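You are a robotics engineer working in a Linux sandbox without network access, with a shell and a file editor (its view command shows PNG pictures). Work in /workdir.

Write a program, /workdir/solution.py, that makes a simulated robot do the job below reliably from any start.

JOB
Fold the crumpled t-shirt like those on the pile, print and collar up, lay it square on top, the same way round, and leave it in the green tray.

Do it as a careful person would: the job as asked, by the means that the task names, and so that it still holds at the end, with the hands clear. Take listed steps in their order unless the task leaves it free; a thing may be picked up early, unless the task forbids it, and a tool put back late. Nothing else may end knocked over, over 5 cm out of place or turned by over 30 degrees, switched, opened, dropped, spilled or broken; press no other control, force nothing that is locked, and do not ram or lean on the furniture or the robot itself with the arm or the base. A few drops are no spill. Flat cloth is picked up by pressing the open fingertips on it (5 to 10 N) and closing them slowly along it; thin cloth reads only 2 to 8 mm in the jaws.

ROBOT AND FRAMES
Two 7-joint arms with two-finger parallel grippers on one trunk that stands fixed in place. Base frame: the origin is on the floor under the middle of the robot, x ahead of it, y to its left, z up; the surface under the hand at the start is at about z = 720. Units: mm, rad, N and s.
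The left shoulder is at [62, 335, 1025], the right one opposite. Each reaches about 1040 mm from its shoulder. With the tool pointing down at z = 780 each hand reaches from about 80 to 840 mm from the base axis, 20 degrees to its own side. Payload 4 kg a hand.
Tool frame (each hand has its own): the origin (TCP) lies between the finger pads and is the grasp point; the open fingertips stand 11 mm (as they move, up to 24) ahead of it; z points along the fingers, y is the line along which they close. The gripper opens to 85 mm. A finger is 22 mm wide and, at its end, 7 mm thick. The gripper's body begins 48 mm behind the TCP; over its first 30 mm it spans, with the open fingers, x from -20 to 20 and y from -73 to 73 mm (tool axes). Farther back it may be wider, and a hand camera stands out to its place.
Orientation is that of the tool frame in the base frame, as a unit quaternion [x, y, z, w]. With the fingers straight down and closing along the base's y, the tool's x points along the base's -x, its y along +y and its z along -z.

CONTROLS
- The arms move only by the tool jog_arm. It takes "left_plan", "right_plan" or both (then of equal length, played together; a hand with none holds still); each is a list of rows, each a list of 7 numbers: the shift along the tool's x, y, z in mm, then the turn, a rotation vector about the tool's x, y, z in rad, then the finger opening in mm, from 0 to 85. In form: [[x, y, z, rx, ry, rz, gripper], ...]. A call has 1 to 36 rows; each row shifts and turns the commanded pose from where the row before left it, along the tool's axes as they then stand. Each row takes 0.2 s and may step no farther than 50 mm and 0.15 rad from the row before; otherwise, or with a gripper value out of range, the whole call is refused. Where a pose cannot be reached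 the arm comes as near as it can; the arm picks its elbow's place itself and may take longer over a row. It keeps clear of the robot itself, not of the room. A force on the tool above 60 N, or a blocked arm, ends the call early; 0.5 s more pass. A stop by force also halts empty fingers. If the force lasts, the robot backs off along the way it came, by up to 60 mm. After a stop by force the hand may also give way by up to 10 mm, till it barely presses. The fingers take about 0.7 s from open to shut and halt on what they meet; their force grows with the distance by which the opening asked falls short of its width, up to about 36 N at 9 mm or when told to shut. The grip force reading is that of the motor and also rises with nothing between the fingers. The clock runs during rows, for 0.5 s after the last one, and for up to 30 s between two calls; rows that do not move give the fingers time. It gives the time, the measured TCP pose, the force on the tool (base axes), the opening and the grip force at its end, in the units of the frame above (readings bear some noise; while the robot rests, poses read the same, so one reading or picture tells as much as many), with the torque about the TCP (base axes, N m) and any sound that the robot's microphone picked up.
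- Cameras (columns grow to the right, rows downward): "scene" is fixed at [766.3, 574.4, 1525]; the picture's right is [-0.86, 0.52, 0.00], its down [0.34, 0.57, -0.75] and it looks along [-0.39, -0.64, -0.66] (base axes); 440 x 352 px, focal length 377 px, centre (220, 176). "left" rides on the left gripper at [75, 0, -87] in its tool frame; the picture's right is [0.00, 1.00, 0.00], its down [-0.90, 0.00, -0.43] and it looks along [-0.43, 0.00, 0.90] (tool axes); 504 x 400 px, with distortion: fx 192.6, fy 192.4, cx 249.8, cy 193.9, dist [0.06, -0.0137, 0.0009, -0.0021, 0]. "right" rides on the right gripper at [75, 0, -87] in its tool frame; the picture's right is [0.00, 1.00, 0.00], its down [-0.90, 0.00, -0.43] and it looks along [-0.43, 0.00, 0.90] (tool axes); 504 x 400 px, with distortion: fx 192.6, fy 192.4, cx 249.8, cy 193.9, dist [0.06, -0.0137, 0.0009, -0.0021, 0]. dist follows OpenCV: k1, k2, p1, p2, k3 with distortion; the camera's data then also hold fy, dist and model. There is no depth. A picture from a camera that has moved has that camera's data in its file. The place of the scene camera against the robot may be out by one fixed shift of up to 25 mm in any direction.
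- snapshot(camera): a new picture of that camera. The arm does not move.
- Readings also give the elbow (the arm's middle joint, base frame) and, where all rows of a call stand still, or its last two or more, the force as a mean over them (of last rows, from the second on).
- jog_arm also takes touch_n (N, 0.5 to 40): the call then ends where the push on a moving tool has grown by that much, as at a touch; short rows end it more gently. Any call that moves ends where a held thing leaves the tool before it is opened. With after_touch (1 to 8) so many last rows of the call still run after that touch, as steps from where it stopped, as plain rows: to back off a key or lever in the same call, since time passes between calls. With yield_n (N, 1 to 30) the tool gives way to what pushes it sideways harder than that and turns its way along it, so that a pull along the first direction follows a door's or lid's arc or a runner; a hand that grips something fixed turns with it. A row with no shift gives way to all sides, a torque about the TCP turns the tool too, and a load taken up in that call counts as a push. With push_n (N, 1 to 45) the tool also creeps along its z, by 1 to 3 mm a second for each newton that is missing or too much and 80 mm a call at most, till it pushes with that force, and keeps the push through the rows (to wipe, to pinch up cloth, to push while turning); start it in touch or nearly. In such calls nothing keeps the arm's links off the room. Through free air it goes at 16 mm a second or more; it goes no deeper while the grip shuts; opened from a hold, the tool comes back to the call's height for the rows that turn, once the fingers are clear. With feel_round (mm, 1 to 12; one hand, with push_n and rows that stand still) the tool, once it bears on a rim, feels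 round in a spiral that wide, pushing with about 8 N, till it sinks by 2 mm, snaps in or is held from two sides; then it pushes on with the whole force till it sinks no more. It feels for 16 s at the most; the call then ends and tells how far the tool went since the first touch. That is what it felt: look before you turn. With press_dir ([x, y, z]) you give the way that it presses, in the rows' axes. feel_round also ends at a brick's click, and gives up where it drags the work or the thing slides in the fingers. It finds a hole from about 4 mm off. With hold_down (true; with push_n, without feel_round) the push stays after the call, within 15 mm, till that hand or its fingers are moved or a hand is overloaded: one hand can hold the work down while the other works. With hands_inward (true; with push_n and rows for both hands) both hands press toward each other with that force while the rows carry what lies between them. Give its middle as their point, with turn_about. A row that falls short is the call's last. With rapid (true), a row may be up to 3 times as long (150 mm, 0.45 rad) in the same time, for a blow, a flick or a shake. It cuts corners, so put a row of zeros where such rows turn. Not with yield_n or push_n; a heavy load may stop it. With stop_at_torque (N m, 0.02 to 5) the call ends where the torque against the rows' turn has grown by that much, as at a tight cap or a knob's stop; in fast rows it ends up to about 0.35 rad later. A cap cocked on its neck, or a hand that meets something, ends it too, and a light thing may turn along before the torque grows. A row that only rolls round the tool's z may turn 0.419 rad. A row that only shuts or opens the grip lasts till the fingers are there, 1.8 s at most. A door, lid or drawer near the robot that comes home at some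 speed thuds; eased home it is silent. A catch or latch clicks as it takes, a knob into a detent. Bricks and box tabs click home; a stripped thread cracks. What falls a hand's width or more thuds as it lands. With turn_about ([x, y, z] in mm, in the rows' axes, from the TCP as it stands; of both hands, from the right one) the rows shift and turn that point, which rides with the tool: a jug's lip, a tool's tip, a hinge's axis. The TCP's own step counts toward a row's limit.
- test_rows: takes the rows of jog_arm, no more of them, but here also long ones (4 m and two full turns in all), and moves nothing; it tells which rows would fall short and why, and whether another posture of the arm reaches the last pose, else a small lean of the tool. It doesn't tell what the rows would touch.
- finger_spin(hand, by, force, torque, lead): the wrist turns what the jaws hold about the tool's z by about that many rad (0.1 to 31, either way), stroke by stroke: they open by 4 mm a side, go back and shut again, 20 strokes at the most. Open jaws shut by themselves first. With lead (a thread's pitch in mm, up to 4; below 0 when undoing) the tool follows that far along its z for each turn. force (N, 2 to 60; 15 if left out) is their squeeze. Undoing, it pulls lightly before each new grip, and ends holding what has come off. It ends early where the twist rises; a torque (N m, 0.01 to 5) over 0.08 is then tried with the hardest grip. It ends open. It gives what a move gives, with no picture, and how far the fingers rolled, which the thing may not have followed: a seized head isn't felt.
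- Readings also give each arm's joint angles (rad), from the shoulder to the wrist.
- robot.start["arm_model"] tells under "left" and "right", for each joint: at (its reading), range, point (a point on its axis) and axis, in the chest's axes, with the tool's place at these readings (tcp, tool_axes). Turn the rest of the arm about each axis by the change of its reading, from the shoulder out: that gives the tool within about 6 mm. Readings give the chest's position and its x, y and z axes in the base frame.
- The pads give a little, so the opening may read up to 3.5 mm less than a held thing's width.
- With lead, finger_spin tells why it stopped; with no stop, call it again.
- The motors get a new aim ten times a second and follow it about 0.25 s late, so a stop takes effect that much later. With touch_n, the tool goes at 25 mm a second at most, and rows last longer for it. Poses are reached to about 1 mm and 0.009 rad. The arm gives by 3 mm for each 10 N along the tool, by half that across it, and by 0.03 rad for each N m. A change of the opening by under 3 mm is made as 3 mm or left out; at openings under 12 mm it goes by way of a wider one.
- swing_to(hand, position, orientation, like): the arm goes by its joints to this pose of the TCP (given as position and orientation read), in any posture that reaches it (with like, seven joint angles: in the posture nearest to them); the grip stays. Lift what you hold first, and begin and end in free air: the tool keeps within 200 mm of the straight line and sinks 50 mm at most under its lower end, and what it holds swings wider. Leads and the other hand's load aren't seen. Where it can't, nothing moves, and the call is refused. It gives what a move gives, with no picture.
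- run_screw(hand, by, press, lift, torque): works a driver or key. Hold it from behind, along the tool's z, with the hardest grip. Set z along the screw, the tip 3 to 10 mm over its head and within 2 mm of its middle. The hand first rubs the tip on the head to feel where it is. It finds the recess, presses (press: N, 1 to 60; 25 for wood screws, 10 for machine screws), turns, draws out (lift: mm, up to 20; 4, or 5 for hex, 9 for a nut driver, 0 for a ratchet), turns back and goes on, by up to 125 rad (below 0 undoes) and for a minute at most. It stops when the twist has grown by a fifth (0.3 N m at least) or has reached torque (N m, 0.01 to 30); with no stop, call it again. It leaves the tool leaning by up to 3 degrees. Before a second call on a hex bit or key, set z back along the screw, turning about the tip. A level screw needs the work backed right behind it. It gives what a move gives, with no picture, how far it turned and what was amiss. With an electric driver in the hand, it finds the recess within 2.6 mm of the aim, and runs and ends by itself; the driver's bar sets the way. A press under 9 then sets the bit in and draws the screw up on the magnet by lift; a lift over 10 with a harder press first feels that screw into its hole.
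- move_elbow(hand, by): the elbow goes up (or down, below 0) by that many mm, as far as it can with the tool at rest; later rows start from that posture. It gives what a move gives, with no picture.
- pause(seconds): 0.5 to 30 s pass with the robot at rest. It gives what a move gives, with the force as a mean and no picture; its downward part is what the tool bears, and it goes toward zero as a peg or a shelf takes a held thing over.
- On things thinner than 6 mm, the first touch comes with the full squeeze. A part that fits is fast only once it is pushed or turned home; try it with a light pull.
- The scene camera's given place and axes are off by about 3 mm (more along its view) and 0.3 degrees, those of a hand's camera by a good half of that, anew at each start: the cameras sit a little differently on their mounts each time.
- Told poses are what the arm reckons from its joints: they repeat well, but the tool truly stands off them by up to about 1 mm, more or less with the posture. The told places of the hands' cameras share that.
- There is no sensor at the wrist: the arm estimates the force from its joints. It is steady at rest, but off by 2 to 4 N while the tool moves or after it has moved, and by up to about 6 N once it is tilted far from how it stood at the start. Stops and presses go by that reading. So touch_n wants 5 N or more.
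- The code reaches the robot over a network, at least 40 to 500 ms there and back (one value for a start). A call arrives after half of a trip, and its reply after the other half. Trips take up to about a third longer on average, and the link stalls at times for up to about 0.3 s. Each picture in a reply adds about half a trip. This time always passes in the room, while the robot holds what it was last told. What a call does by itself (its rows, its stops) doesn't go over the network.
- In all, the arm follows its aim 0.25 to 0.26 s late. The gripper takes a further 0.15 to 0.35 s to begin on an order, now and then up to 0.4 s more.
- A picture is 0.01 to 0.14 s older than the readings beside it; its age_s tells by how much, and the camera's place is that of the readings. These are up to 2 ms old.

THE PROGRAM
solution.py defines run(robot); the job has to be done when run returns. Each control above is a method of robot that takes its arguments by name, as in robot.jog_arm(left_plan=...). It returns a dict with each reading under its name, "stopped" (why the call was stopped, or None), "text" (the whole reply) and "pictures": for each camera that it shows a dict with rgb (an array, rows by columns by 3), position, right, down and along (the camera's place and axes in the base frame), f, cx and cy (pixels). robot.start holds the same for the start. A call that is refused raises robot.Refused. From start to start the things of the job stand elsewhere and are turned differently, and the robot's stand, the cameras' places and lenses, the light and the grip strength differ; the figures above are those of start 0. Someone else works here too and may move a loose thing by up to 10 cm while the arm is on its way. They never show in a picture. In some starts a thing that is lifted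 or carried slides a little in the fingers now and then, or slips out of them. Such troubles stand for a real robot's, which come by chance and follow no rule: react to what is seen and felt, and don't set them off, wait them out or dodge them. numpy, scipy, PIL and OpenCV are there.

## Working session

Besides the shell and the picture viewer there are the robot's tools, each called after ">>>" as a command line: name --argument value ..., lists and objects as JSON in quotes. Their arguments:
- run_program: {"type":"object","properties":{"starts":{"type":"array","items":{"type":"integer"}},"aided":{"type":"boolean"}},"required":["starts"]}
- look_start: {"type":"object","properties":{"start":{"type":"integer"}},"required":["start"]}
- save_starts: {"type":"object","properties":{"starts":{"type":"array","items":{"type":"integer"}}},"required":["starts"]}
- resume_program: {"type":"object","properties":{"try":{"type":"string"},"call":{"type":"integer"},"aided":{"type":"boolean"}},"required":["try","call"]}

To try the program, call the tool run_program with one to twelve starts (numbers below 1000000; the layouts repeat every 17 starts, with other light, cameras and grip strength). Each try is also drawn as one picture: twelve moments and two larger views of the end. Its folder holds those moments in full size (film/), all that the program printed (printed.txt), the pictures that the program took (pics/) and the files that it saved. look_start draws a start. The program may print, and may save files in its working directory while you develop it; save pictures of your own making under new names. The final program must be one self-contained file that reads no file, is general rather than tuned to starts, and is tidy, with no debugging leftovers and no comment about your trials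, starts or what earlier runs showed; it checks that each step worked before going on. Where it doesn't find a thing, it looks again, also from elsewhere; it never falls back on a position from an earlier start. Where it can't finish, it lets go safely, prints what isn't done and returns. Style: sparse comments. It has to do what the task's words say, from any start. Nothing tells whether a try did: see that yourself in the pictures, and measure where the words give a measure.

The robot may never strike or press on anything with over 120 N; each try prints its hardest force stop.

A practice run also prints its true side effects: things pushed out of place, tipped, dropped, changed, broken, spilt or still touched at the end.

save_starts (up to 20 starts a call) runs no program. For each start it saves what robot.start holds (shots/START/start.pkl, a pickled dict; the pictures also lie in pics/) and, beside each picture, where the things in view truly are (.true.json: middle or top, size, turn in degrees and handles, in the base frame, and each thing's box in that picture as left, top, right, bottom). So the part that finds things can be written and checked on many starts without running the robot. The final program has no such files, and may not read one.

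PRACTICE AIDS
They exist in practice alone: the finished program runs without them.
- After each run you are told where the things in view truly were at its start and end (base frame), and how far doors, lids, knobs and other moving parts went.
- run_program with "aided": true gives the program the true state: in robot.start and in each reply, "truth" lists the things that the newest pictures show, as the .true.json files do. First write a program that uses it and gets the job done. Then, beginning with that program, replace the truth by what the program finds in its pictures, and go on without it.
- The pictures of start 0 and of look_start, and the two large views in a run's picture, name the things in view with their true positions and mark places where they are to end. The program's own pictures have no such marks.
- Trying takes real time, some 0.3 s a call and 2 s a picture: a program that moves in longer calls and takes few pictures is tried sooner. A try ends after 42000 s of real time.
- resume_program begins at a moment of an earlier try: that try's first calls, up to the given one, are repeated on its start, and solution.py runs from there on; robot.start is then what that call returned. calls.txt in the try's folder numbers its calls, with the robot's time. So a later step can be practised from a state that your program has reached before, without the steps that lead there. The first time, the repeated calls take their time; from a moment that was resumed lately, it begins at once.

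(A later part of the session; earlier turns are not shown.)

View /workdir/w/a.png

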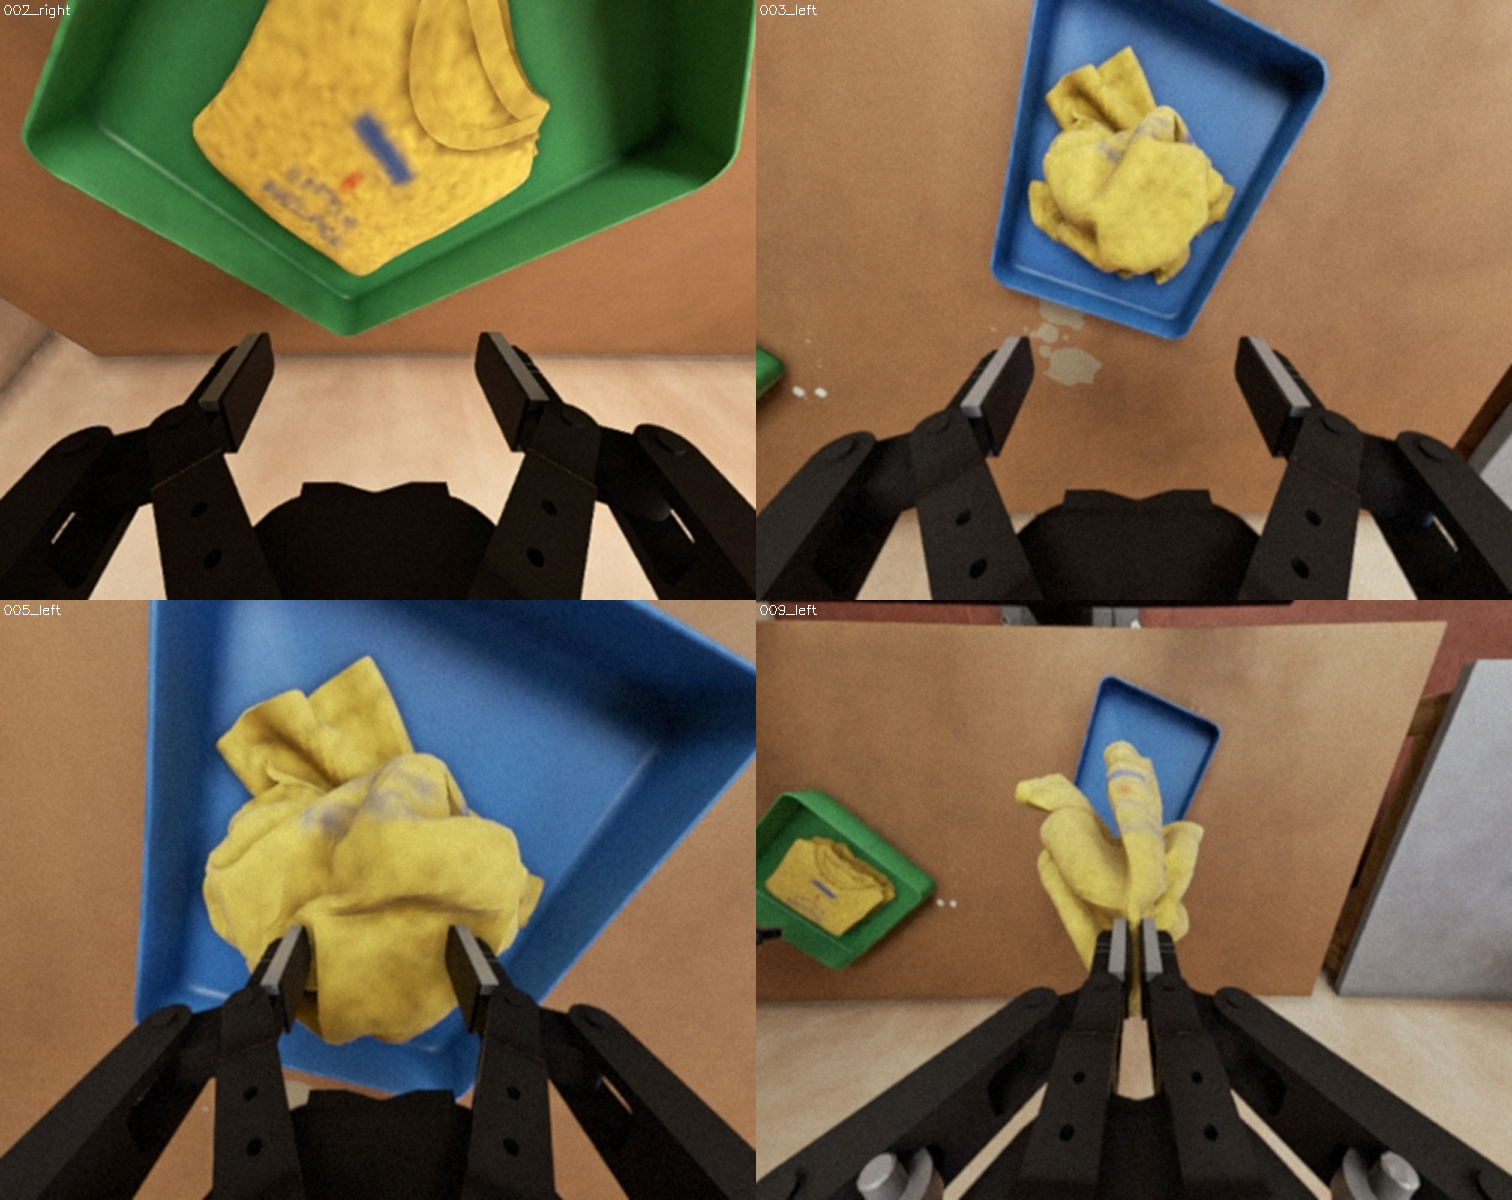

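```bash
cd /workdir; cat > w/kin.py <<'E'
import numpy as np, pickle
from scipy.spatial.transform import Rotation as Rot
DOWN = np.diag([-1.0, 1.0, -1.0])
def rz(a): return Rot.from_rotvec([0, 0, a]).as_matrix()
def rv(v): return Rot.from_rotvec(v).as_matrix()
def down(yaw=0.0, pitch=0.0, roll=0.0):
    return rz(yaw) @ DOWN @ rv([0, pitch, 0]) @ rv([roll, 0, 0])
def rod(a,t):
    K=np.array([[0,-a[2],a[1]],[a[2],0,-a[0]],[-a[1],a[0],0]]); return np.eye(3)+np.sin(t)*K+(1-np.cos(t))*K@K
class Kin:
    def __init__(s,start,h):
        m=start['arm_model'][h]; c=np.array(start['chest position'])
        s.at=np.array(m['at']); s.lo,s.hi=np.array(m['range']).T; s.pt=np.array(m['point'])+c; s.ax=np.array(m['axis']); s.ax/=np.linalg.norm(s.ax,axis=1)[:,None]
        s.tcp=np.array(m['tcp'])+c; s.R0=Rot.from_matrix(np.array(m['tool_axes']).T).as_matrix()
    def fk(s,q):
        R=np.eye(3);t=np.zeros(3);P=[];A=[]
        for i in range(7):
            P.append(R@s.pt[i]+t);A.append(R@s.ax[i])
            Ri=rod(s.ax[i],q[i]-s.at[i]); t=t+R@(s.pt[i]-Ri@s.pt[i]); R=R@Ri
        return R@s.tcp+t,R@s.R0,np.array(P),np.array(A)
    def ik(s,q,p,R,it=12):
        q=q.copy()
        for _ in range(it):
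            p0,R0,P,A=s.fk(q)
            e=np.r_[(p-p0)/300,Rot.from_matrix(R@R0.T).as_rotvec()]
            J=np.vstack([np.cross(A,p0-P).T/300,A.T])
            m=0.3
            g=np.clip(s.lo+m-q,0,None)-np.clip(q-s.hi+m,0,None)
            Ji=J.T@np.linalg.inv(J@J.T+1e-3*np.eye(6))
            dq=Ji@e+(np.eye(7)-Ji@J)@g*0.3
            q=np.clip(q+dq/max(1,np.abs(dq).max()/0.3),s.lo,s.hi)
        p0,R0,P,A=s.fk(q)
        return q,np.linalg.norm(p-p0),np.linalg.norm(Rot.from_matrix(R@R0.T).as_rotvec()),P
    def path(s,q,p,R,n=20):
        p0,R0,_,_=s.fk(q); w=Rot.from_matrix(R0.T@R).as_rotvec(); worst=0
        for k in range(1,n+1):
            q,e,a,P=s.ik(q,p0+(np.array(p)-p0)*k/n,R0@rv(w*k/n),5); worst=max(worst,e+300*a)
        return q,worst,P
if __name__=='__main__':
    np.set_printoptions(precision=2,suppress=True)
    st=pickle.load(open('shots/0/start.pkl','rb'))
    K={h:Kin(st,h) for h in ('left','right')}
    def seq(h,L):
        q=K[h].at
        for p,R in L:
            q,w,P=K[h].path(q,p,down(*R)); print(h,p,np.round(R,2),q,'err %.1f'%w,'elbow',P[3].round())
        print()
    pi=np.pi
    seq('left',[([451,199,1250],(0,)),([458,128,1252],(0,)),([462,100,1252],(0,))])
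    seq('left',[([520,250,950],(pi/2,pi/2)),([520,0,830],(pi/2,pi/2)),([520,0,1350],(pi/2,1.0))])
    seq('left',[([520,250,950],(-pi/2,-1.13)),([520,0,830],(-pi/2,-1.13)),([520,0,1350],(-pi/2,-1.0))])
    seq('right',[([520,-250,950],(pi/2,-1.13)),([520,0,830],(pi/2,-1.13)),([520,0,1350],(pi/2,-1.0))])
    seq('right',[([520,-250,950],(-pi/2,pi/2)),([520,0,830],(-pi/2,pi/2)),([520,0,1350],(-pi/2,1.0))])
    seq('right',[([520,-250,950],(pi/2,0)),([520,-250,950],(pi,0)),([520,-250,950],(-pi/2,pi/2)),([520,0,830],(-pi/2,pi/2)),([520,0,1350],(-pi/2,1.0))])
    seq('left',[([520,250,950],(pi/2,0)),([520,250,950],(pi,0)),([520,250,950],(-pi/2,-1.13)),([520,0,830],(-pi/2,-1.13)),([520,0,1350],(-pi/2,-1.0))])
    for s in range(17):
        st=pickle.load(open(f'shots/{s}/start.pkl','rb')); print(s,st['left_joint angles'],st['right_joint angles'],st['chest position'],st['left_orientation'])
E
python3 w/kin.py
```

```text
left [451, 199, 1250] [0] [ 0.15  0.33 -0.31  0.81  0.11  2.01  2.74] err 0.1 elbow [ 192.  316. 1424.]
left [458, 128, 1252] [0] [ 0.39  0.43 -0.18  0.64  0.08  2.04  2.63] err 22.3 elbow [ 222.  269. 1408.]
left [462, 100, 1252] [0] [ 0.49  0.48 -0.07  0.53  0.04  2.04  2.61] err 49.2 elbow [ 235.  242. 1397.]

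left [520, 250, 950] [1.57 1.57] [-0.72  1.13 -0.43  1.58 -0.93  1.51  2.55] err 0.0 elbow [ 341.  584. 1207.]
left [520, 0, 830] [1.57 1.57] [-0.4   1.47 -0.68  1.65 -1.14  0.95  2.85] err 0.0 elbow [ 444.  497. 1070.]
left [520, 0, 1350] [1.57 1.  ] [-0.12  0.47 -0.59  0.79 -0.65  1.52  1.09] err 0.0 elbow [ 244.  359. 1402.]

left [520, 250, 950] [-1.57 -1.13] [-0.5   2.12 -2.92  1.65  1.38  1.96  3.05] err 195.5 elbow [367. 519. 807.]
left [520, 0, 830] [-1.57 -1.13] [-0.43  2.2  -2.17  1.77  1.6   1.2   3.05] err 191.4 elbow [366. 487. 782.]
left [520, 0, 1350] [-1.57 -1.  ] [ 0.04  1.08 -2.8   0.8   1.53  1.86  3.05] err 117.4 elbow [ 431.  334. 1225.]

right [520, -250, 950] [ 1.57 -1.13] [-0.29  0.79  0.2   1.66 -1.06  1.58 -0.58] err 0.0 elbow [ 346. -421. 1320.]
right [520, 0, 830] [ 1.57 -1.13] [ 0.11  0.99 -0.    1.79 -1.5   1.12 -0.4 ] err 0.0 elbow [ 410. -298. 1256.]
right [520, 0, 1350] [ 1.57 -1.  ] [ 0.21  0.41  0.13  0.81 -1.05  1.67 -1.92] err 0.0 elbow [ 227. -300. 1410.]

right [520, -250, 950] [-1.57  1.57] [-0.2   1.11  0.44  1.6  -1.34  2.04 -3.05] err 142.7 elbow [ 429. -409. 1210.]
right [520, 0, 830] [-1.57  1.57] [ 0.05  1.29  0.    1.67 -1.62  1.57 -3.05] err 79.0 elbow [ 465. -317. 1139.]
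right [520, 0, 1350] [-1.57  1.  ] [ 0.63  0.44  0.92  0.96 -1.41  1.82 -3.05] err 576.1 elbow [ 213. -228. 1403.]

right [520, -250, 950] [1.57 0.  ] [ 0.49  0.48  0.49  1.59 -0.24  1.13 -1.52] err 0.0 elbow [ 237. -242. 1396.]
right [520, -250, 950] [3.14 0.  ] [ 0.24  0.46  0.11  1.58 -0.05  1.1  -0.12] err 0.0 elbow [ 243. -290. 1402.]
right [520, -250, 950] [-1.57  1.57] [-0.85  1.21 -0.66  1.58 -0.78  1.37  2.43] err 0.0 elbow [ 315. -628. 1178.]
right [520, 0, 830] [-1.57  1.57] [-0.46  1.54 -0.8   1.65 -1.02  0.84  2.77] err 0.0 elbow [ 434. -523. 1044.]
right [520, 0, 1350] [-1.57  1.  ] [-0.15  0.48 -0.68  0.79 -0.6   1.5   1.07] err 0.0 elbow [ 248. -366. 1400.]

left [520, 250, 950] [1.57 0.  ] [ 0.21  0.46  0.06  1.58 -0.03  1.1   1.43] err 0.0 elbow [ 244.  296. 1402.]
left [520, 250, 950] [3.14 0.  ] [ 0.46  0.48  0.43  1.59 -0.22  1.12  0.03] err 0.0 elbow [ 238.  249. 1398.]
left [520, 250, 950] [-1.57 -1.13] [-0.16  0.81  0.4   1.66 -1.14  1.69 -0.52] err 0.0 elbow [ 362.  386. 1312.]
left [520, 0, 830] [-1.57 -1.13] [ 0.24  0.99  0.2   1.8  -1.59  1.27 -0.4 ] err 0.0 elbow [ 405.  251. 1253.]
left [520, 0, 1350] [-1.57 -1.  ] [ 0.32  0.42  0.36  0.82 -1.17  1.72 -1.9 ] err 0.0 elbow [ 226.  281. 1408.]

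0 [0.382, 0.517, -0.356, 1.492, 0.188, 1.166, 2.372] [0.365, 0.565, 0.901, 1.59, -0.464, 1.215, -2.517] [0.1, 0.0, 1024.8] [0.0, 1.0, 0.0, 0.001]
1 [0.553, 0.658, 1.196, 1.613, -0.63, 1.309, -2.4] [0.443, 0.529, -0.305, 1.443, 0.164, 1.196, 2.372] [0.1, -0.0, 1024.8] [0.0, 1.0, 0.0, 0.0]
2 [0.602, 0.457, -0.428, 1.272, 0.187, 1.449, 2.129] [-0.044, 0.194, 0.578, 1.651, -0.108, 1.328, -2.503] [-0.0, 0.1, 1024.8] [0.0, 1.0, 0.0, 0.001]
3 [-0.162, 0.349, 0.55, 1.426, -0.182, 1.417, -2.429] [0.92, 0.494, 0.016, 1.292, -0.007, 1.356, 2.236] [-0.0, -0.1, 1024.8] [-0.001, 1.0, 0.0, 0.0]
4 [0.017, 0.515, -0.525, 1.412, 0.26, 1.283, 2.583] [-0.147, 0.536, -0.794, 1.356, 0.379, 1.403, 2.501] [0.1, -0.0, 1025.0] [0.0, 1.0, -0.001, 0.0]
5 [0.22, 0.642, -0.567, 1.063, 0.328, 1.518, 2.431] [-0.754, 0.607, -1.464, 1.532, 0.604, 1.539, 2.435] [-0.1, -0.1, 1025.0] [0.0, 1.0, 0.0, 0.0]
6 [-0.346, 0.719, -0.946, 1.367, 0.581, 1.342, 2.534] [-0.466, 0.475, -0.935, 1.62, 0.4, 1.25, 2.594] [-0.1, 0.1, 1024.7] [0.0, 1.0, 0.0, 0.001]
7 [0.023, 0.532, -0.504, 1.468, 0.265, 1.21, 2.578] [0.571, 0.768, 1.187, 1.421, -0.71, 1.419, -2.525] [0.0, -0.1, 1024.7] [0.0, 1.0, 0.0, 0.0]
8 [-0.223, 0.592, -0.885, 1.478, 0.466, 1.292, 2.435] [-0.187, 0.564, -0.855, 1.403, 0.426, 1.365, 2.468] [0.1, 0.1, 1024.7] [0.0, 1.0, 0.0, 0.0]
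9 [0.41, 0.501, -0.349, 1.393, 0.173, 1.278, 2.374] [0.536, 0.483, 0.929, 1.515, -0.393, 1.34, -2.717] [-0.1, 0.2, 1024.8] [0.0, 1.0, 0.0, 0.0]
10 [-0.3, 0.7, -1.014, 1.382, 0.592, 1.377, 2.424] [0.042, 0.623, -0.634, 1.381, 0.372, 1.257, 2.442] [-0.1, 0.1, 1024.6] [-0.001, 1.0, 0.0, 0.001]
11 [0.065, 0.356, 0.588, 1.415, -0.197, 1.428, -2.62] [0.667, 0.302, -0.105, 1.515, 0.031, 1.326, 2.367] [0.1, 0.1, 1025.0] [0.0, 1.0, 0.0, 0.0]
12 [0.728, 0.384, -0.075, 1.587, 0.03, 1.173, 2.332] [0.03, 0.255, 0.644, 1.792, -0.168, 1.148, -2.473] [-0.1, -0.0, 1024.8] [0.0, 1.0, 0.0, 0.0]
13 [-0.002, 0.513, -0.602, 1.297, 0.284, 1.417, 2.559] [0.55, 0.747, 1.194, 1.48, -0.7, 1.386, -2.463] [0.1, 0.1, 1024.9] [0.001, 1.0, 0.0, -0.001]
14 [-0.162, 0.421, -0.585, 1.51, 0.237, 1.281, 2.69] [-0.11, 0.335, -0.759, 1.506, 0.232, 1.391, 2.477] [0.1, -0.1, 1024.8] [-0.001, 1.0, -0.001, 0.001]
15 [0.833, 0.492, -0.045, 1.506, 0.024, 1.143, 2.258] [-0.087, 0.124, 0.518, 1.857, -0.066, 1.178, -2.515] [-0.2, 0.1, 1024.7] [0.0, 1.0, 0.0, 0.0]
16 [0.452, 0.354, -0.443, 1.468, 0.154, 1.353, 2.238] [0.447, 0.508, 1.025, 1.361, -0.429, 1.504, -2.595] [-0.0, 0.0, 1024.9] [0.001, 1.0, 0.0, 0.0]
```

```bash
cd /workdir; cat > w/lib0.py <<'E'
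import time, pickle
import numpy as np, cv2
from scipy.spatial.transform import Rotation as Rot
pi = np.pi
DOWN = np.diag([1.0, -1.0, -1.0])
def rz(a): return Rot.from_rotvec([0, 0, a]).as_matrix()
def rv(v): return Rot.from_rotvec(v).as_matrix()
def down(yaw=0.0, pitch=0.0, roll=0.0):
    return rz(yaw) @ DOWN @ rv([0, pitch, 0]) @ rv([roll, 0, 0])
HANDS = ('left', 'right')
class Bot:
    def __init__(s, robot):
        s.r = robot; s.last = robot.start; s.n = 0; s.truth = {}
        s.g = {h: 85.0 if s.last[h + '_width'] > 80 else (0.0 if s.last[h + '_width'] < 15 else s.last[h + '_width']) for h in HANDS}
        s.note(robot.start)
    def note(s, L):
        for x in L.get('truth') or []: s.truth[x['name'] if x['name'] != 'folded yellow t-shirt' else 'pile%d' % (x['centre'][2] > 745)] = x
    @property
    def shirt(s): return s.truth['yellow t-shirt']
    def pos(s, h): return np.array(s.last[h + '_position'], float)
    def rot(s, h): return Rot.from_quat(s.last[h + '_orientation']).as_matrix()
    def rows(s, h, poses):
        p, R = s.pos(h), s.rot(h); out = []
        for q, Q, g in poses:
            out.append([*(R.T @ (q - p)), *Rot.from_matrix(R.T @ Q).as_rotvec(), g])
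            p, R = q, Q
        return [[float(v) for v in r] for r in out]
    def play(s, plans, **kw):
        n = len(next(iter(plans.values())))
        for i in range(0, n, 36):
            t = time.time(); t0 = s.last['t']
            s.last = L = s.r.jog_arm(**{h + '_plan': s.rows(h, P[i:i + 36]) for h, P in plans.items()}, **kw)
            print(time.strftime('%H:%M:%S'), 'jog', n, 't', L['t'], 'dt %.1f' % (L['t'] - t0), 'real %.0f' % (time.time() - t), L['stopped'] or '', *[(h, L[h + '_position'], 'err %.0f' % np.linalg.norm(s.pos(h) - plans[h][min(i + 35, n - 1)][0]), L[h + '_contact_force'], L[h + '_width']) for h in plans])
            for ln in L['text'].split('\n'):
                if not ln.startswith(('t:', 'left_', 'right_', 'chest', 'left joints', 'right joints')): print('    >', ln[:400])
            if L['stopped']: break
        for h, P in plans.items(): s.g[h] = P[-1][2]
        return s.last
    def go(s, *legs, **kw):
        # each leg: dict(left=(p,R,g), right=..., step=, n=)
        cur = {h: (s.pos(h), s.rot(h), s.g[h]) for h in HANDS if any(h in l for l in legs)}
        plans = {h: [] for h in cur}
        for leg in legs:
            n = leg.get('n', 1); full = {}
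            for h, (p, R, g0) in cur.items():
                q, Q, g = (list(leg.get(h, ())) + [None] * 3)[:3]
                q = p if q is None else np.array(q, float); Q = R if Q is None else Q; g = g0 if g is None else g
                w = Rot.from_matrix(R.T @ Q).as_rotvec()
                n = max(n, int(np.ceil(np.linalg.norm(q - p) / leg.get('step', 48))), int(np.ceil(np.linalg.norm(w) / leg.get('turn', 0.145))))
                full[h] = q, w, g
            for h, (q, w, g) in full.items():
                p, R, g0 = cur[h]
                plans[h] += [(p + (q - p) * k / n, R @ rv(w * k / n), g0 + (g - g0) * k / n if leg.get('ramp') else g) for k in range(1, n + 1)]
                cur[h] = plans[h][-1]
        return s.play(plans, **kw)
    def snap(s, c):
        t = time.time()
        L = s.r.snapshot(camera=c); s.note(L); s.last = L if 'left_position' in L else s.last
        x = s.shirt
        print('snap', c, 't', L['t'], 'real %.0f' % (time.time() - t), np.array(x['own_corners'], int).tolist(), x['neck'], x['lies_open'])
        return L['pictures'][c]
    def unwind(s, **to):
        legs = [{}, {}]
        for h in HANDS:
            j = s.last[h + '_joint angles'][6]
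            sg = 1 if (j > 0) == (h == 'left') else -1
            legs[0][h] = (None, rz(sg * pi / 2) @ s.rot(h)); legs[1][h] = (to.get(h), down(0))
        s.go(*[dict(l, turn=0.4, step=140) for l in legs], rapid=True)
E
python3 - <<'E'
import pickle,numpy as np
for s in (0,1,2,4):
    m=pickle.load(open(f'/workdir/shots/{s}/start.pkl','rb'))['arm_model']
    print(s,[(h,m[h]['at'][6],m[h]['axis'][6]) for h in m])
E
cat w/lib0.py > solution.py; cat >> solution.py <<'E'

def run(robot):
    b = Bot(robot)
    c = np.array(b.shirt['centre'])
    b.unwind()
    b.go(dict(left=([c[0], c[1], 900], down(pi/2), 70), right=([520, -300, 1050], down(-pi/2, -1.13))),
         dict(left=([c[0], c[1], 795],)), dict(left=([c[0], c[1], 792], None, 0), n=4))
    b.go(dict(left=([c[0], c[1], 1050],)), dict(left=([520, 0, 1200], down(pi/2, -0.8))))
    for i in range(3):
        b.snap('right'); b.last = robot.pause(seconds=0.5)
    b.snap('right')
    P = np.array(b.shirt['own_corners']); p = P[np.argmin(P[:, 2])] + [0, 0, 15]
    z = b.rot('right')[:, 2]
    b.go(dict(right=(p - 100 * z,)))
    b.snap('right')
    P = np.array(b.shirt['own_corners']); p = P[np.argmin(P[:, 2])] + [0, 0, 15]
    b.go(dict(right=(p + 10 * z,), step=35), dict(right=(p + 12 * z, None, 0), n=4))
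    b.snap('right')
    b.go(dict(left=([520, 30, 1180], None, 85), n=4), dict(left=([520, 330, 1100], down(pi/2, -1.13)), right=([520, 0, 1400], down(-pi/2, -1.3))))
    b.snap('left')
    for a in (-0.5, 0.5):
        b.go(dict(right=(None, down(-pi/2 + a, -1.3))))
        b.snap('left')
    b.snap('scene')
E
```

```text
0 [('left', 2.3726, [0.0009, 0.0003, -1.0]), ('right', -2.51694, [0.0009, 0.0003, 1.0])]
1 [('left', -2.4007, [0.0005, 0.0001, -1.0]), ('right', 2.37278, [-0.0004, 0.0005, 1.0])]
2 [('left', 2.13, [0.0014, -0.0008, -1.0]), ('right', -2.50263, [-0.0004, 0.0002, 1.0])]
4 [('left', 2.58256, [0.0007, -0.0011, -1.0]), ('right', 2.50123, [-0.0013, 0.0001, 1.0])]
```

>>> run_program --starts '[4,5,6,8,10,14]' --aided true

```text
start 4: the program crashed; ended at 17 s after 4 calls; force stops 0; side effects: shirt is still touched; picture: runs/003_start4/film.png
truly, at the start (base frame, mm): shirt tray top [681.0, -376.0, 724.0], turned 16.0 degrees; yellow t-shirt middle [440.0, 353.0, 755.0], its own corners (two of the hem, then the upper outer ends) [[433.0, 253.0, 729.0], [473.0, 337.0, 725.0], [529.0, 398.0, 730.0], [341.0, 349.0, 725.0]], the middle of its top edge [439.0, 453.0, 730.0], 22% lying open; washing basket middle [434.0, 355.0, 742.0], turned -108.0 degrees; folded yellow t-shirt middle [679.0, -384.0, 754.0], turned 17.0 degrees; folded yellow t-shirt middle [680.0, -377.0, 734.0], turned 14.0 degrees; green tray middle [681.0, -376.0, 750.0], turned 16.0 degrees
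truly, at the end (base frame, mm): shirt tray top [681.0, -376.0, 724.0], turned 16.0 degrees; yellow t-shirt middle [507.0, -21.0, 1096.0], its own corners (two of the hem, then the upper outer ends) [[479.0, -79.0, 1053.0], [524.0, -53.0, 1121.0], [516.0, 57.0, 966.0], [451.0, 3.0, 984.0]], the middle of its top edge [518.0, -32.0, 1000.0], 14% lying open; folded yellow t-shirt middle [679.0, -384.0, 754.0], turned 17.0 degrees; folded yellow t-shirt middle [680.0, -377.0, 734.0], turned 14.0 degrees; green tray middle [681.0, -376.0, 750.0], turned 16.0 degrees
13:41:15 jog 8 t 3.3 dt 3.3 real 9  ('left', [516.9, 166.3, 995.8], 'err 0', [2.2, 0.1, 0.7], 85.1) ('right', [513.5, -177.7, 1029.6], 'err 0', [0.9, 0.6, -0.1], 85.1)
13:44:49 jog 20 t 13.1 dt 9.8 real 214  ('left', [440.3, 353.4, 791.8], 'err 1', [0.8, 1.6, 1.4], 6.5) ('right', [519.8, -299.7, 1050.8], 'err 1', [0.9, -1.1, 1.2], 85.1)
13:46:16 jog 15 t 16.8 dt 3.7 real 86  ('left', [518.6, -1.0, 1200.6], 'err 2', [1.6, -0.3, -1.2], 6.5)
Traceback (most recent call last):
  File "solution.py", line 78, in run
    b.snap('right'); b.last = robot.pause(seconds=0.5)
    ~~~~~~^^^^^^^^^
  File "solution.py", line 60, in snap
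    print('snap', c, 't', L['t'], 'real %.0f' % (time.time() - t), np.array(x['own_corners'], int).tolist(), x['neck'], x['lies_open'])
                          ~^^^^^
KeyError: 't'

start 5: the program crashed; ended at 13 s after 4 calls; force stops 0; side effects: shirt is still touched; picture: runs/003_start5/film.png
truly, at the start (base frame, mm): shirt tray top [706.0, -485.0, 724.0], turned -71.0 degrees; yellow t-shirt middle [451.0, 217.0, 755.0], its own corners (two of the hem, then the upper outer ends) [[457.0, 116.0, 729.0], [485.0, 205.0, 725.0], [533.0, 273.0, 730.0], [353.0, 199.0, 725.0]], the middle of its top edge [436.0, 315.0, 730.0], 23% lying open; washing basket middle [444.0, 218.0, 742.0], turned -101.0 degrees; folded yellow t-shirt middle [699.0, -484.0, 754.0], turned -69.0 degrees
truly, at the end (base frame, mm): shirt tray top [706.0, -485.0, 724.0], turned -71.0 degrees; yellow t-shirt middle [503.0, -19.0, 1097.0], its own corners (two of the hem, then the upper outer ends) [[533.0, -116.0, 1052.0], [518.0, -56.0, 1117.0], [500.0, 56.0, 970.0], [447.0, 39.0, 995.0]], the middle of its top edge [534.0, -29.0, 1003.0], 15% lying open; folded yellow t-shirt middle [699.0, -484.0, 754.0], turned -69.0 degrees; folded yellow t-shirt middle [706.0, -484.0, 734.0], turned -72.0 degrees; green tray middle [706.0, -485.0, 750.0], turned -71.0 degrees
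13:41:11 jog 8 t 3.3 dt 3.3 real 7  ('left', [538.8, 72.5, 1039.7], 'err 0', [1.4, 1.5, 0.3], 85.2) ('right', [459.4, -290.4, 1058.3], 'err 0', [-0.5, -2.0, -0.4], 85.2)
13:43:09 jog 20 t 10.0 dt 6.7 real 118  ('left', [450.2, 218.6, 793.2], 'err 2', [1.2, 1.0, 2.0], 6.8) ('right', [520.6, -299.9, 1050.0], 'err 1', [0.7, -0.1, -0.6], 85.2)
13:44:39 jog 12 t 13.1 dt 3.1 real 90  ('left', [519.2, -0.5, 1199.6], 'err 1', [1.9, 0.0, -2.0], 6.8)
Traceback (most recent call last):
  File "solution.py", line 78, in run
    b.snap('right'); b.last = robot.pause(seconds=0.5)
    ~~~~~~^^^^^^^^^
  File "solution.py", line 60, in snap
    print('snap', c, 't', L['t'], 'real %.0f' % (time.time() - t), np.array(x['own_corners'], int).tolist(), x['neck'], x['lies_open'])
                          ~^^^^^
KeyError: 't'

start 6: the program crashed; ended at 15 s after 4 calls; force stops 0; side effects: shirt is still touched; picture: runs/003_start6/film.png
truly, at the start (base frame, mm): shirt tray top [703.0, -355.0, 724.0], turned -67.0 degrees; yellow t-shirt middle [520.0, 386.0, 755.0], its own corners (two of the hem, then the upper outer ends) [[504.0, 287.0, 729.0], [551.0, 366.0, 725.0], [613.0, 422.0, 730.0], [421.0, 390.0, 725.0]], the middle of its top edge [528.0, 485.0, 730.0], 23% lying open; washing basket middle [514.0, 388.0, 742.0], turned -114.0 degrees; folded yellow t-shirt middle [695.0, -354.0, 754.0], turned -66.0 degrees; folded yellow t-shirt middle [702.0, -354.0, 734.0], turned -68.0 degrees; green tray middle [703.0, -355.0, 750.0], turned -67.0 degrees
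truly, at the end (base frame, mm): yellow t-shirt middle [510.0, -23.0, 1099.0], its own corners (two of the hem, then the upper outer ends) [[530.0, -114.0, 1071.0], [519.0, -60.0, 1130.0], [533.0, 26.0, 961.0], [476.0, 29.0, 989.0]], the middle of its top edge [526.0, -47.0, 1000.0], 13% lying open; folded yellow t-shirt middle [695.0, -354.0, 754.0], turned -66.0 degrees; folded yellow t-shirt middle [702.0, -354.0, 734.0], turned -68.0 degrees; green tray middle [703.0, -355.0, 750.0], turned -67.0 degrees
13:41:13 jog 8 t 3.1 dt 3.1 real 7  ('left', [563.3, 250.3, 968.3], 'err 0', [0.5, 0.2, -0.3], 85.2) ('right', [476.9, -260.6, 995.1], 'err 0', [-0.6, -0.5, 0.6], 85.2)
13:43:05 jog 20 t 9.8 dt 6.7 real 112  ('left', [520.7, 386.1, 791.1], 'err 1', [0.0, -0.6, 0.3], 6.0) ('right', [519.9, -300.7, 1050.0], 'err 1', [-0.5, -2.3, 0.3], 85.2)
13:45:05 jog 15 t 14.2 dt 4.4 real 120  ('left', [519.7, 1.6, 1200.9], 'err 2', [-1.2, -0.2, -0.3], 6.0)
Traceback (most recent call last):
  File "solution.py", line 78, in run
    b.snap('right'); b.last = robot.pause(seconds=0.5)
    ~~~~~~^^^^^^^^^
  File "solution.py", line 60, in snap
    print('snap', c, 't', L['t'], 'real %.0f' % (time.time() - t), np.array(x['own_corners'], int).tolist(), x['neck'], x['lies_open'])
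                          ~^^^^^
KeyError: 't'

start 8: the program crashed; ended at 17 s after 4 calls; force stops 0; side effects: shirt is still touched; picture: runs/003_start8/film.png
truly, at the start (base frame, mm): shirt tray top [553.0, -288.0, 724.0], turned -66.0 degrees; yellow t-shirt middle [440.0, 339.0, 755.0], its own corners (two of the hem, then the upper outer ends) [[472.0, 244.0, 729.0], [476.0, 336.0, 725.0], [504.0, 415.0, 730.0], [350.0, 297.0, 725.0]], the middle of its top edge [400.0, 430.0, 730.0], 23% lying open; folded yellow t-shirt middle [545.0, -287.0, 754.0], turned -64.0 degrees; folded yellow t-shirt middle [552.0, -288.0, 734.0], turned -67.0 degrees; green tray middle [553.0, -288.0, 750.0], turned -66.0 degrees; washing basket middle [433.0, 338.0, 742.0], turned -86.0 degrees
truly, at the end (base frame, mm): shirt tray top [553.0, -288.0, 724.0], turned -66.0 degrees; yellow t-shirt middle [522.0, -31.0, 1099.0], its own corners (two of the hem, then the upper outer ends) [[564.0, -60.0, 1043.0], [508.0, -52.0, 1106.0], [499.0, 33.0, 967.0], [578.0, -76.0, 997.0]], the middle of its top edge [441.0, 5.0, 1026.0], 13% lying open; folded yellow t-shirt middle [545.0, -287.0, 754.0], turned -64.0 degrees; folded yellow t-shirt middle [552.0, -288.0, 734.0], turned -67.0 degrees; green tray middle [553.0, -288.0, 750.0], turned -66.0 degrees
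13:41:14 jog 8 t 3.1 dt 3.1 real 7  ('left', [510.1, 186.8, 983.7], 'err 1', [-0.6, 0.5, 1.5], 85.2) ('right', [512.3, -181.2, 1011.5], 'err 1', [-0.1, -0.3, 0.7], 85.2)
13:45:02 jog 20 t 12.9 dt 9.8 real 229  ('left', [440.4, 340.0, 791.6], 'err 1', [0.4, 0.1, 1.1], 6.0) ('right', [520.6, -300.0, 1050.3], 'err 1', [1.6, 1.4, 0.0], 85.2)
13:46:32 jog 14 t 16.6 dt 3.7 real 90  ('left', [517.5, 0.1, 1201.0], 'err 3', [-0.8, -0.1, 0.6], 6.0)
Traceback (most recent call last):
  File "solution.py", line 78, in run
    b.snap('right'); b.last = robot.pause(seconds=0.5)
    ~~~~~~^^^^^^^^^
  File "solution.py", line 60, in snap
    print('snap', c, 't', L['t'], 'real %.0f' % (time.time() - t), np.array(x['own_corners'], int).tolist(), x['neck'], x['lies_open'])
                          ~^^^^^
KeyError: 't'

start 10: the program crashed; ended at 15 s after 4 calls; force stops 0; side effects: shirt is still touched; picture: runs/003_start10/film.png
truly, at the start (base frame, mm): shirt tray top [546.0, -276.0, 724.0], turned -81.0 degrees; yellow t-shirt middle [508.0, 373.0, 755.0], its own corners (two of the hem, then the upper outer ends) [[554.0, 283.0, 729.0], [545.0, 376.0, 725.0], [562.0, 457.0, 730.0], [426.0, 318.0, 725.0]], the middle of its top edge [456.0, 458.0, 730.0], 23% lying open; folded yellow t-shirt middle [539.0, -273.0, 754.0], turned -79.0 degrees; folded yellow t-shirt middle [546.0, -275.0, 734.0], turned -82.0 degrees; green tray middle [546.0, -276.0, 750.0], turned -81.0 degrees; washing basket middle [502.0, 372.0, 742.0], turned -78.0 degrees
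truly, at the end (base frame, mm): yellow t-shirt middle [515.0, -39.0, 1100.0], its own corners (two of the hem, then the upper outer ends) [[526.0, -71.0, 1034.0], [525.0, -63.0, 1106.0], [500.0, 12.0, 966.0], [543.0, -118.0, 1004.0]], the middle of its top edge [441.0, -3.0, 1030.0], 14% lying open; folded yellow t-shirt middle [539.0, -273.0, 754.0], turned -79.0 degrees; folded yellow t-shirt middle [546.0, -275.0, 734.0], turned -82.0 degrees; green tray middle [546.0, -276.0, 750.0], turned -81.0 degrees
13:41:14 jog 8 t 3.2 dt 3.2 real 8  ('left', [542.6, 208.4, 983.8], 'err 1', [-0.8, 0.1, 0.4], 85.0) ('right', [527.8, -129.0, 965.0], 'err 1', [0.5, -1.7, 1.0], 85.0)
13:42:58 jog 20 t 9.9 dt 6.7 real 104  ('left', [507.8, 373.9, 792.9], 'err 1', [0.2, 0.5, 1.9], 6.2) ('right', [521.6, -299.3, 1050.0], 'err 2', [-0.9, -1.7, 1.4], 85.0)
13:45:03 jog 15 t 14.3 dt 4.4 real 125  ('left', [517.9, -0.1, 1198.3], 'err 3', [1.6, -0.9, 1.1], 6.2)
Traceback (most recent call last):
  File "solution.py", line 78, in run
    b.snap('right'); b.last = robot.pause(seconds=0.5)
    ~~~~~~^^^^^^^^^
  File "solution.py", line 60, in snap
    print('snap', c, 't', L['t'], 'real %.0f' % (time.time() - t), np.array(x['own_corners'], int).tolist(), x['neck'], x['lies_open'])
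                          ~^^^^^
KeyError: 't'

start 14: the program crashed; ended at 14 s after 4 calls; force stops 0; side effects: shirt is still touched; picture: runs/003_start14/film.png
truly, at the start (base frame, mm): shirt tray top [555.0, -369.0, 724.0], turned 10.0 degrees; yellow t-shirt middle [454.0, 343.0, 755.0], its own corners (two of the hem, then the upper outer ends) [[463.0, 242.0, 729.0], [489.0, 331.0, 725.0], [535.0, 401.0, 730.0], [357.0, 322.0, 725.0]], the middle of its top edge [436.0, 440.0, 730.0], 23% lying open; washing basket middle [447.0, 343.0, 742.0], turned -99.0 degrees; folded yellow t-shirt middle [552.0, -376.0, 754.0], turned 11.0 degrees; folded yellow t-shirt middle [554.0, -369.0, 734.0], turned 8.0 degrees; green tray middle [555.0, -369.0, 750.0], turned 10.0 degrees
truly, at the end (base frame, mm): yellow t-shirt middle [506.0, -21.0, 1096.0], its own corners (two of the hem, then the upper outer ends) [[532.0, -110.0, 1047.0], [514.0, -55.0, 1116.0], [513.0, 51.0, 968.0], [457.0, 24.0, 989.0]], the middle of its top edge [499.0, -32.0, 1005.0], 14% lying open; folded yellow t-shirt middle [552.0, -376.0, 754.0], turned 11.0 degrees; folded yellow t-shirt middle [554.0, -369.0, 734.0], turned 8.0 degrees; green tray middle [555.0, -369.0, 750.0], turned 10.0 degrees
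13:41:13 jog 8 t 3.4 dt 3.4 real 7  ('left', [494.3, 225.4, 1012.9], 'err 0', [-1.6, 0.2, -0.7], 85.2) ('right', [433.0, -155.6, 1059.9], 'err 1', [-1.2, -1.5, -0.1], 85.2)
13:43:15 jog 20 t 10.2 dt 6.8 real 122  ('left', [454.4, 343.4, 792.5], 'err 1', [-1.9, 0.7, 1.0], 6.8) ('right', [519.9, -300.0, 1049.6], 'err 0', [-2.2, 1.8, 0.8], 85.2)
13:44:56 jog 14 t 13.6 dt 3.4 real 101  ('left', [518.3, -0.2, 1199.5], 'err 2', [-3.5, -1.0, -2.0], 6.8)
Traceback (most recent call last):
  File "solution.py", line 78, in run
    b.snap('right'); b.last = robot.pause(seconds=0.5)
    ~~~~~~^^^^^^^^^
  File "solution.py", line 60, in snap
    print('snap', c, 't', L['t'], 'real %.0f' % (time.time() - t), np.array(x['own_corners'], int).tolist(), x['neck'], x['lies_open'])
                          ~^^^^^
KeyError: 't'
```

```bash
cd /workdir; cat > w/cam.py <<'E'
import numpy as np, cv2, json
def load(path):
    p=json.load(open(path+'.json')); p['rgb']=cv2.imread(path+'.png')[:,:,::-1].copy(); return p
def project(p,X):
    d=np.asarray(X,float)-np.array(p['position'])
    z=d@np.array(p['along']); zz=np.where(z>1,z,1); x=d@np.array(p['right'])/zz; y=d@np.array(p['down'])/zz
    ok=z>1
    if 'dist' in p:
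        k1,k2,p1,p2,k3=p['dist']; r=x*x+y*y; ok&=r<3.2; f=1+k1*r+k2*r*r
        x,y=x*f+2*p1*x*y+p2*(r+2*x*x),y*f+p1*(r+2*y*y)+2*p2*x*y
    u=x*p['f']+p['cx']; v=y*p.get('fy',p['f'])+p['cy']
    return np.where(ok,u,-99),np.where(ok,v,-99)
def ortho(p,x0,x1,y0,y1,res=2,z=722):
    # rows: +x up; cols: +y left
    X,Y=np.meshgrid(np.arange(x1,x0,-res),np.arange(y1,y0,-res),indexing='ij')
    u,v=project(p,np.stack([X,Y,X*0+z],-1))
    return cv2.remap(p['rgb'],u.astype('f4'),v.astype('f4'),cv2.INTER_LINEAR)
E
cat > w/lay.py <<'E'
import sys; sys.path.insert(0,'w')
from cam import *; import pickle
T=[]
for s in range(17):
    d=pickle.load(open(f'shots/{s}/start.pkl','rb'))
    o=None
    for c in ('scene','left','right'):
        p=dict(d['pictures'][c]); 
        if c!='scene':
            p['rgb']=p['rgb'].copy(); p['rgb'][p['rgb'].max(2)<45]=0
        a=ortho(p,0,1200,-1200,1000,6)
        if o is None: o=a
        else:
            m=a.max(2)>45; o[m]=a[m]
    for x in range(0,1200,200): o[int((1200-x)/6)-1,::3]=255
    for y in range(-1000,1000,200): o[::3,int((1000-y)/6)]=255 if y else (255,0,0)
    cv2.putText(o,str(s),(5,20),0,.7,(255,255,255),2); T.append(o)
T+= [T[0]*0]*3
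cv2.imwrite('w/a.png',np.vstack([np.hstack(T[i:i+4]) for i in range(0,20,4)])[:,:,::-1])
E
python3 w/lay.py
```

```text
(no output)
```

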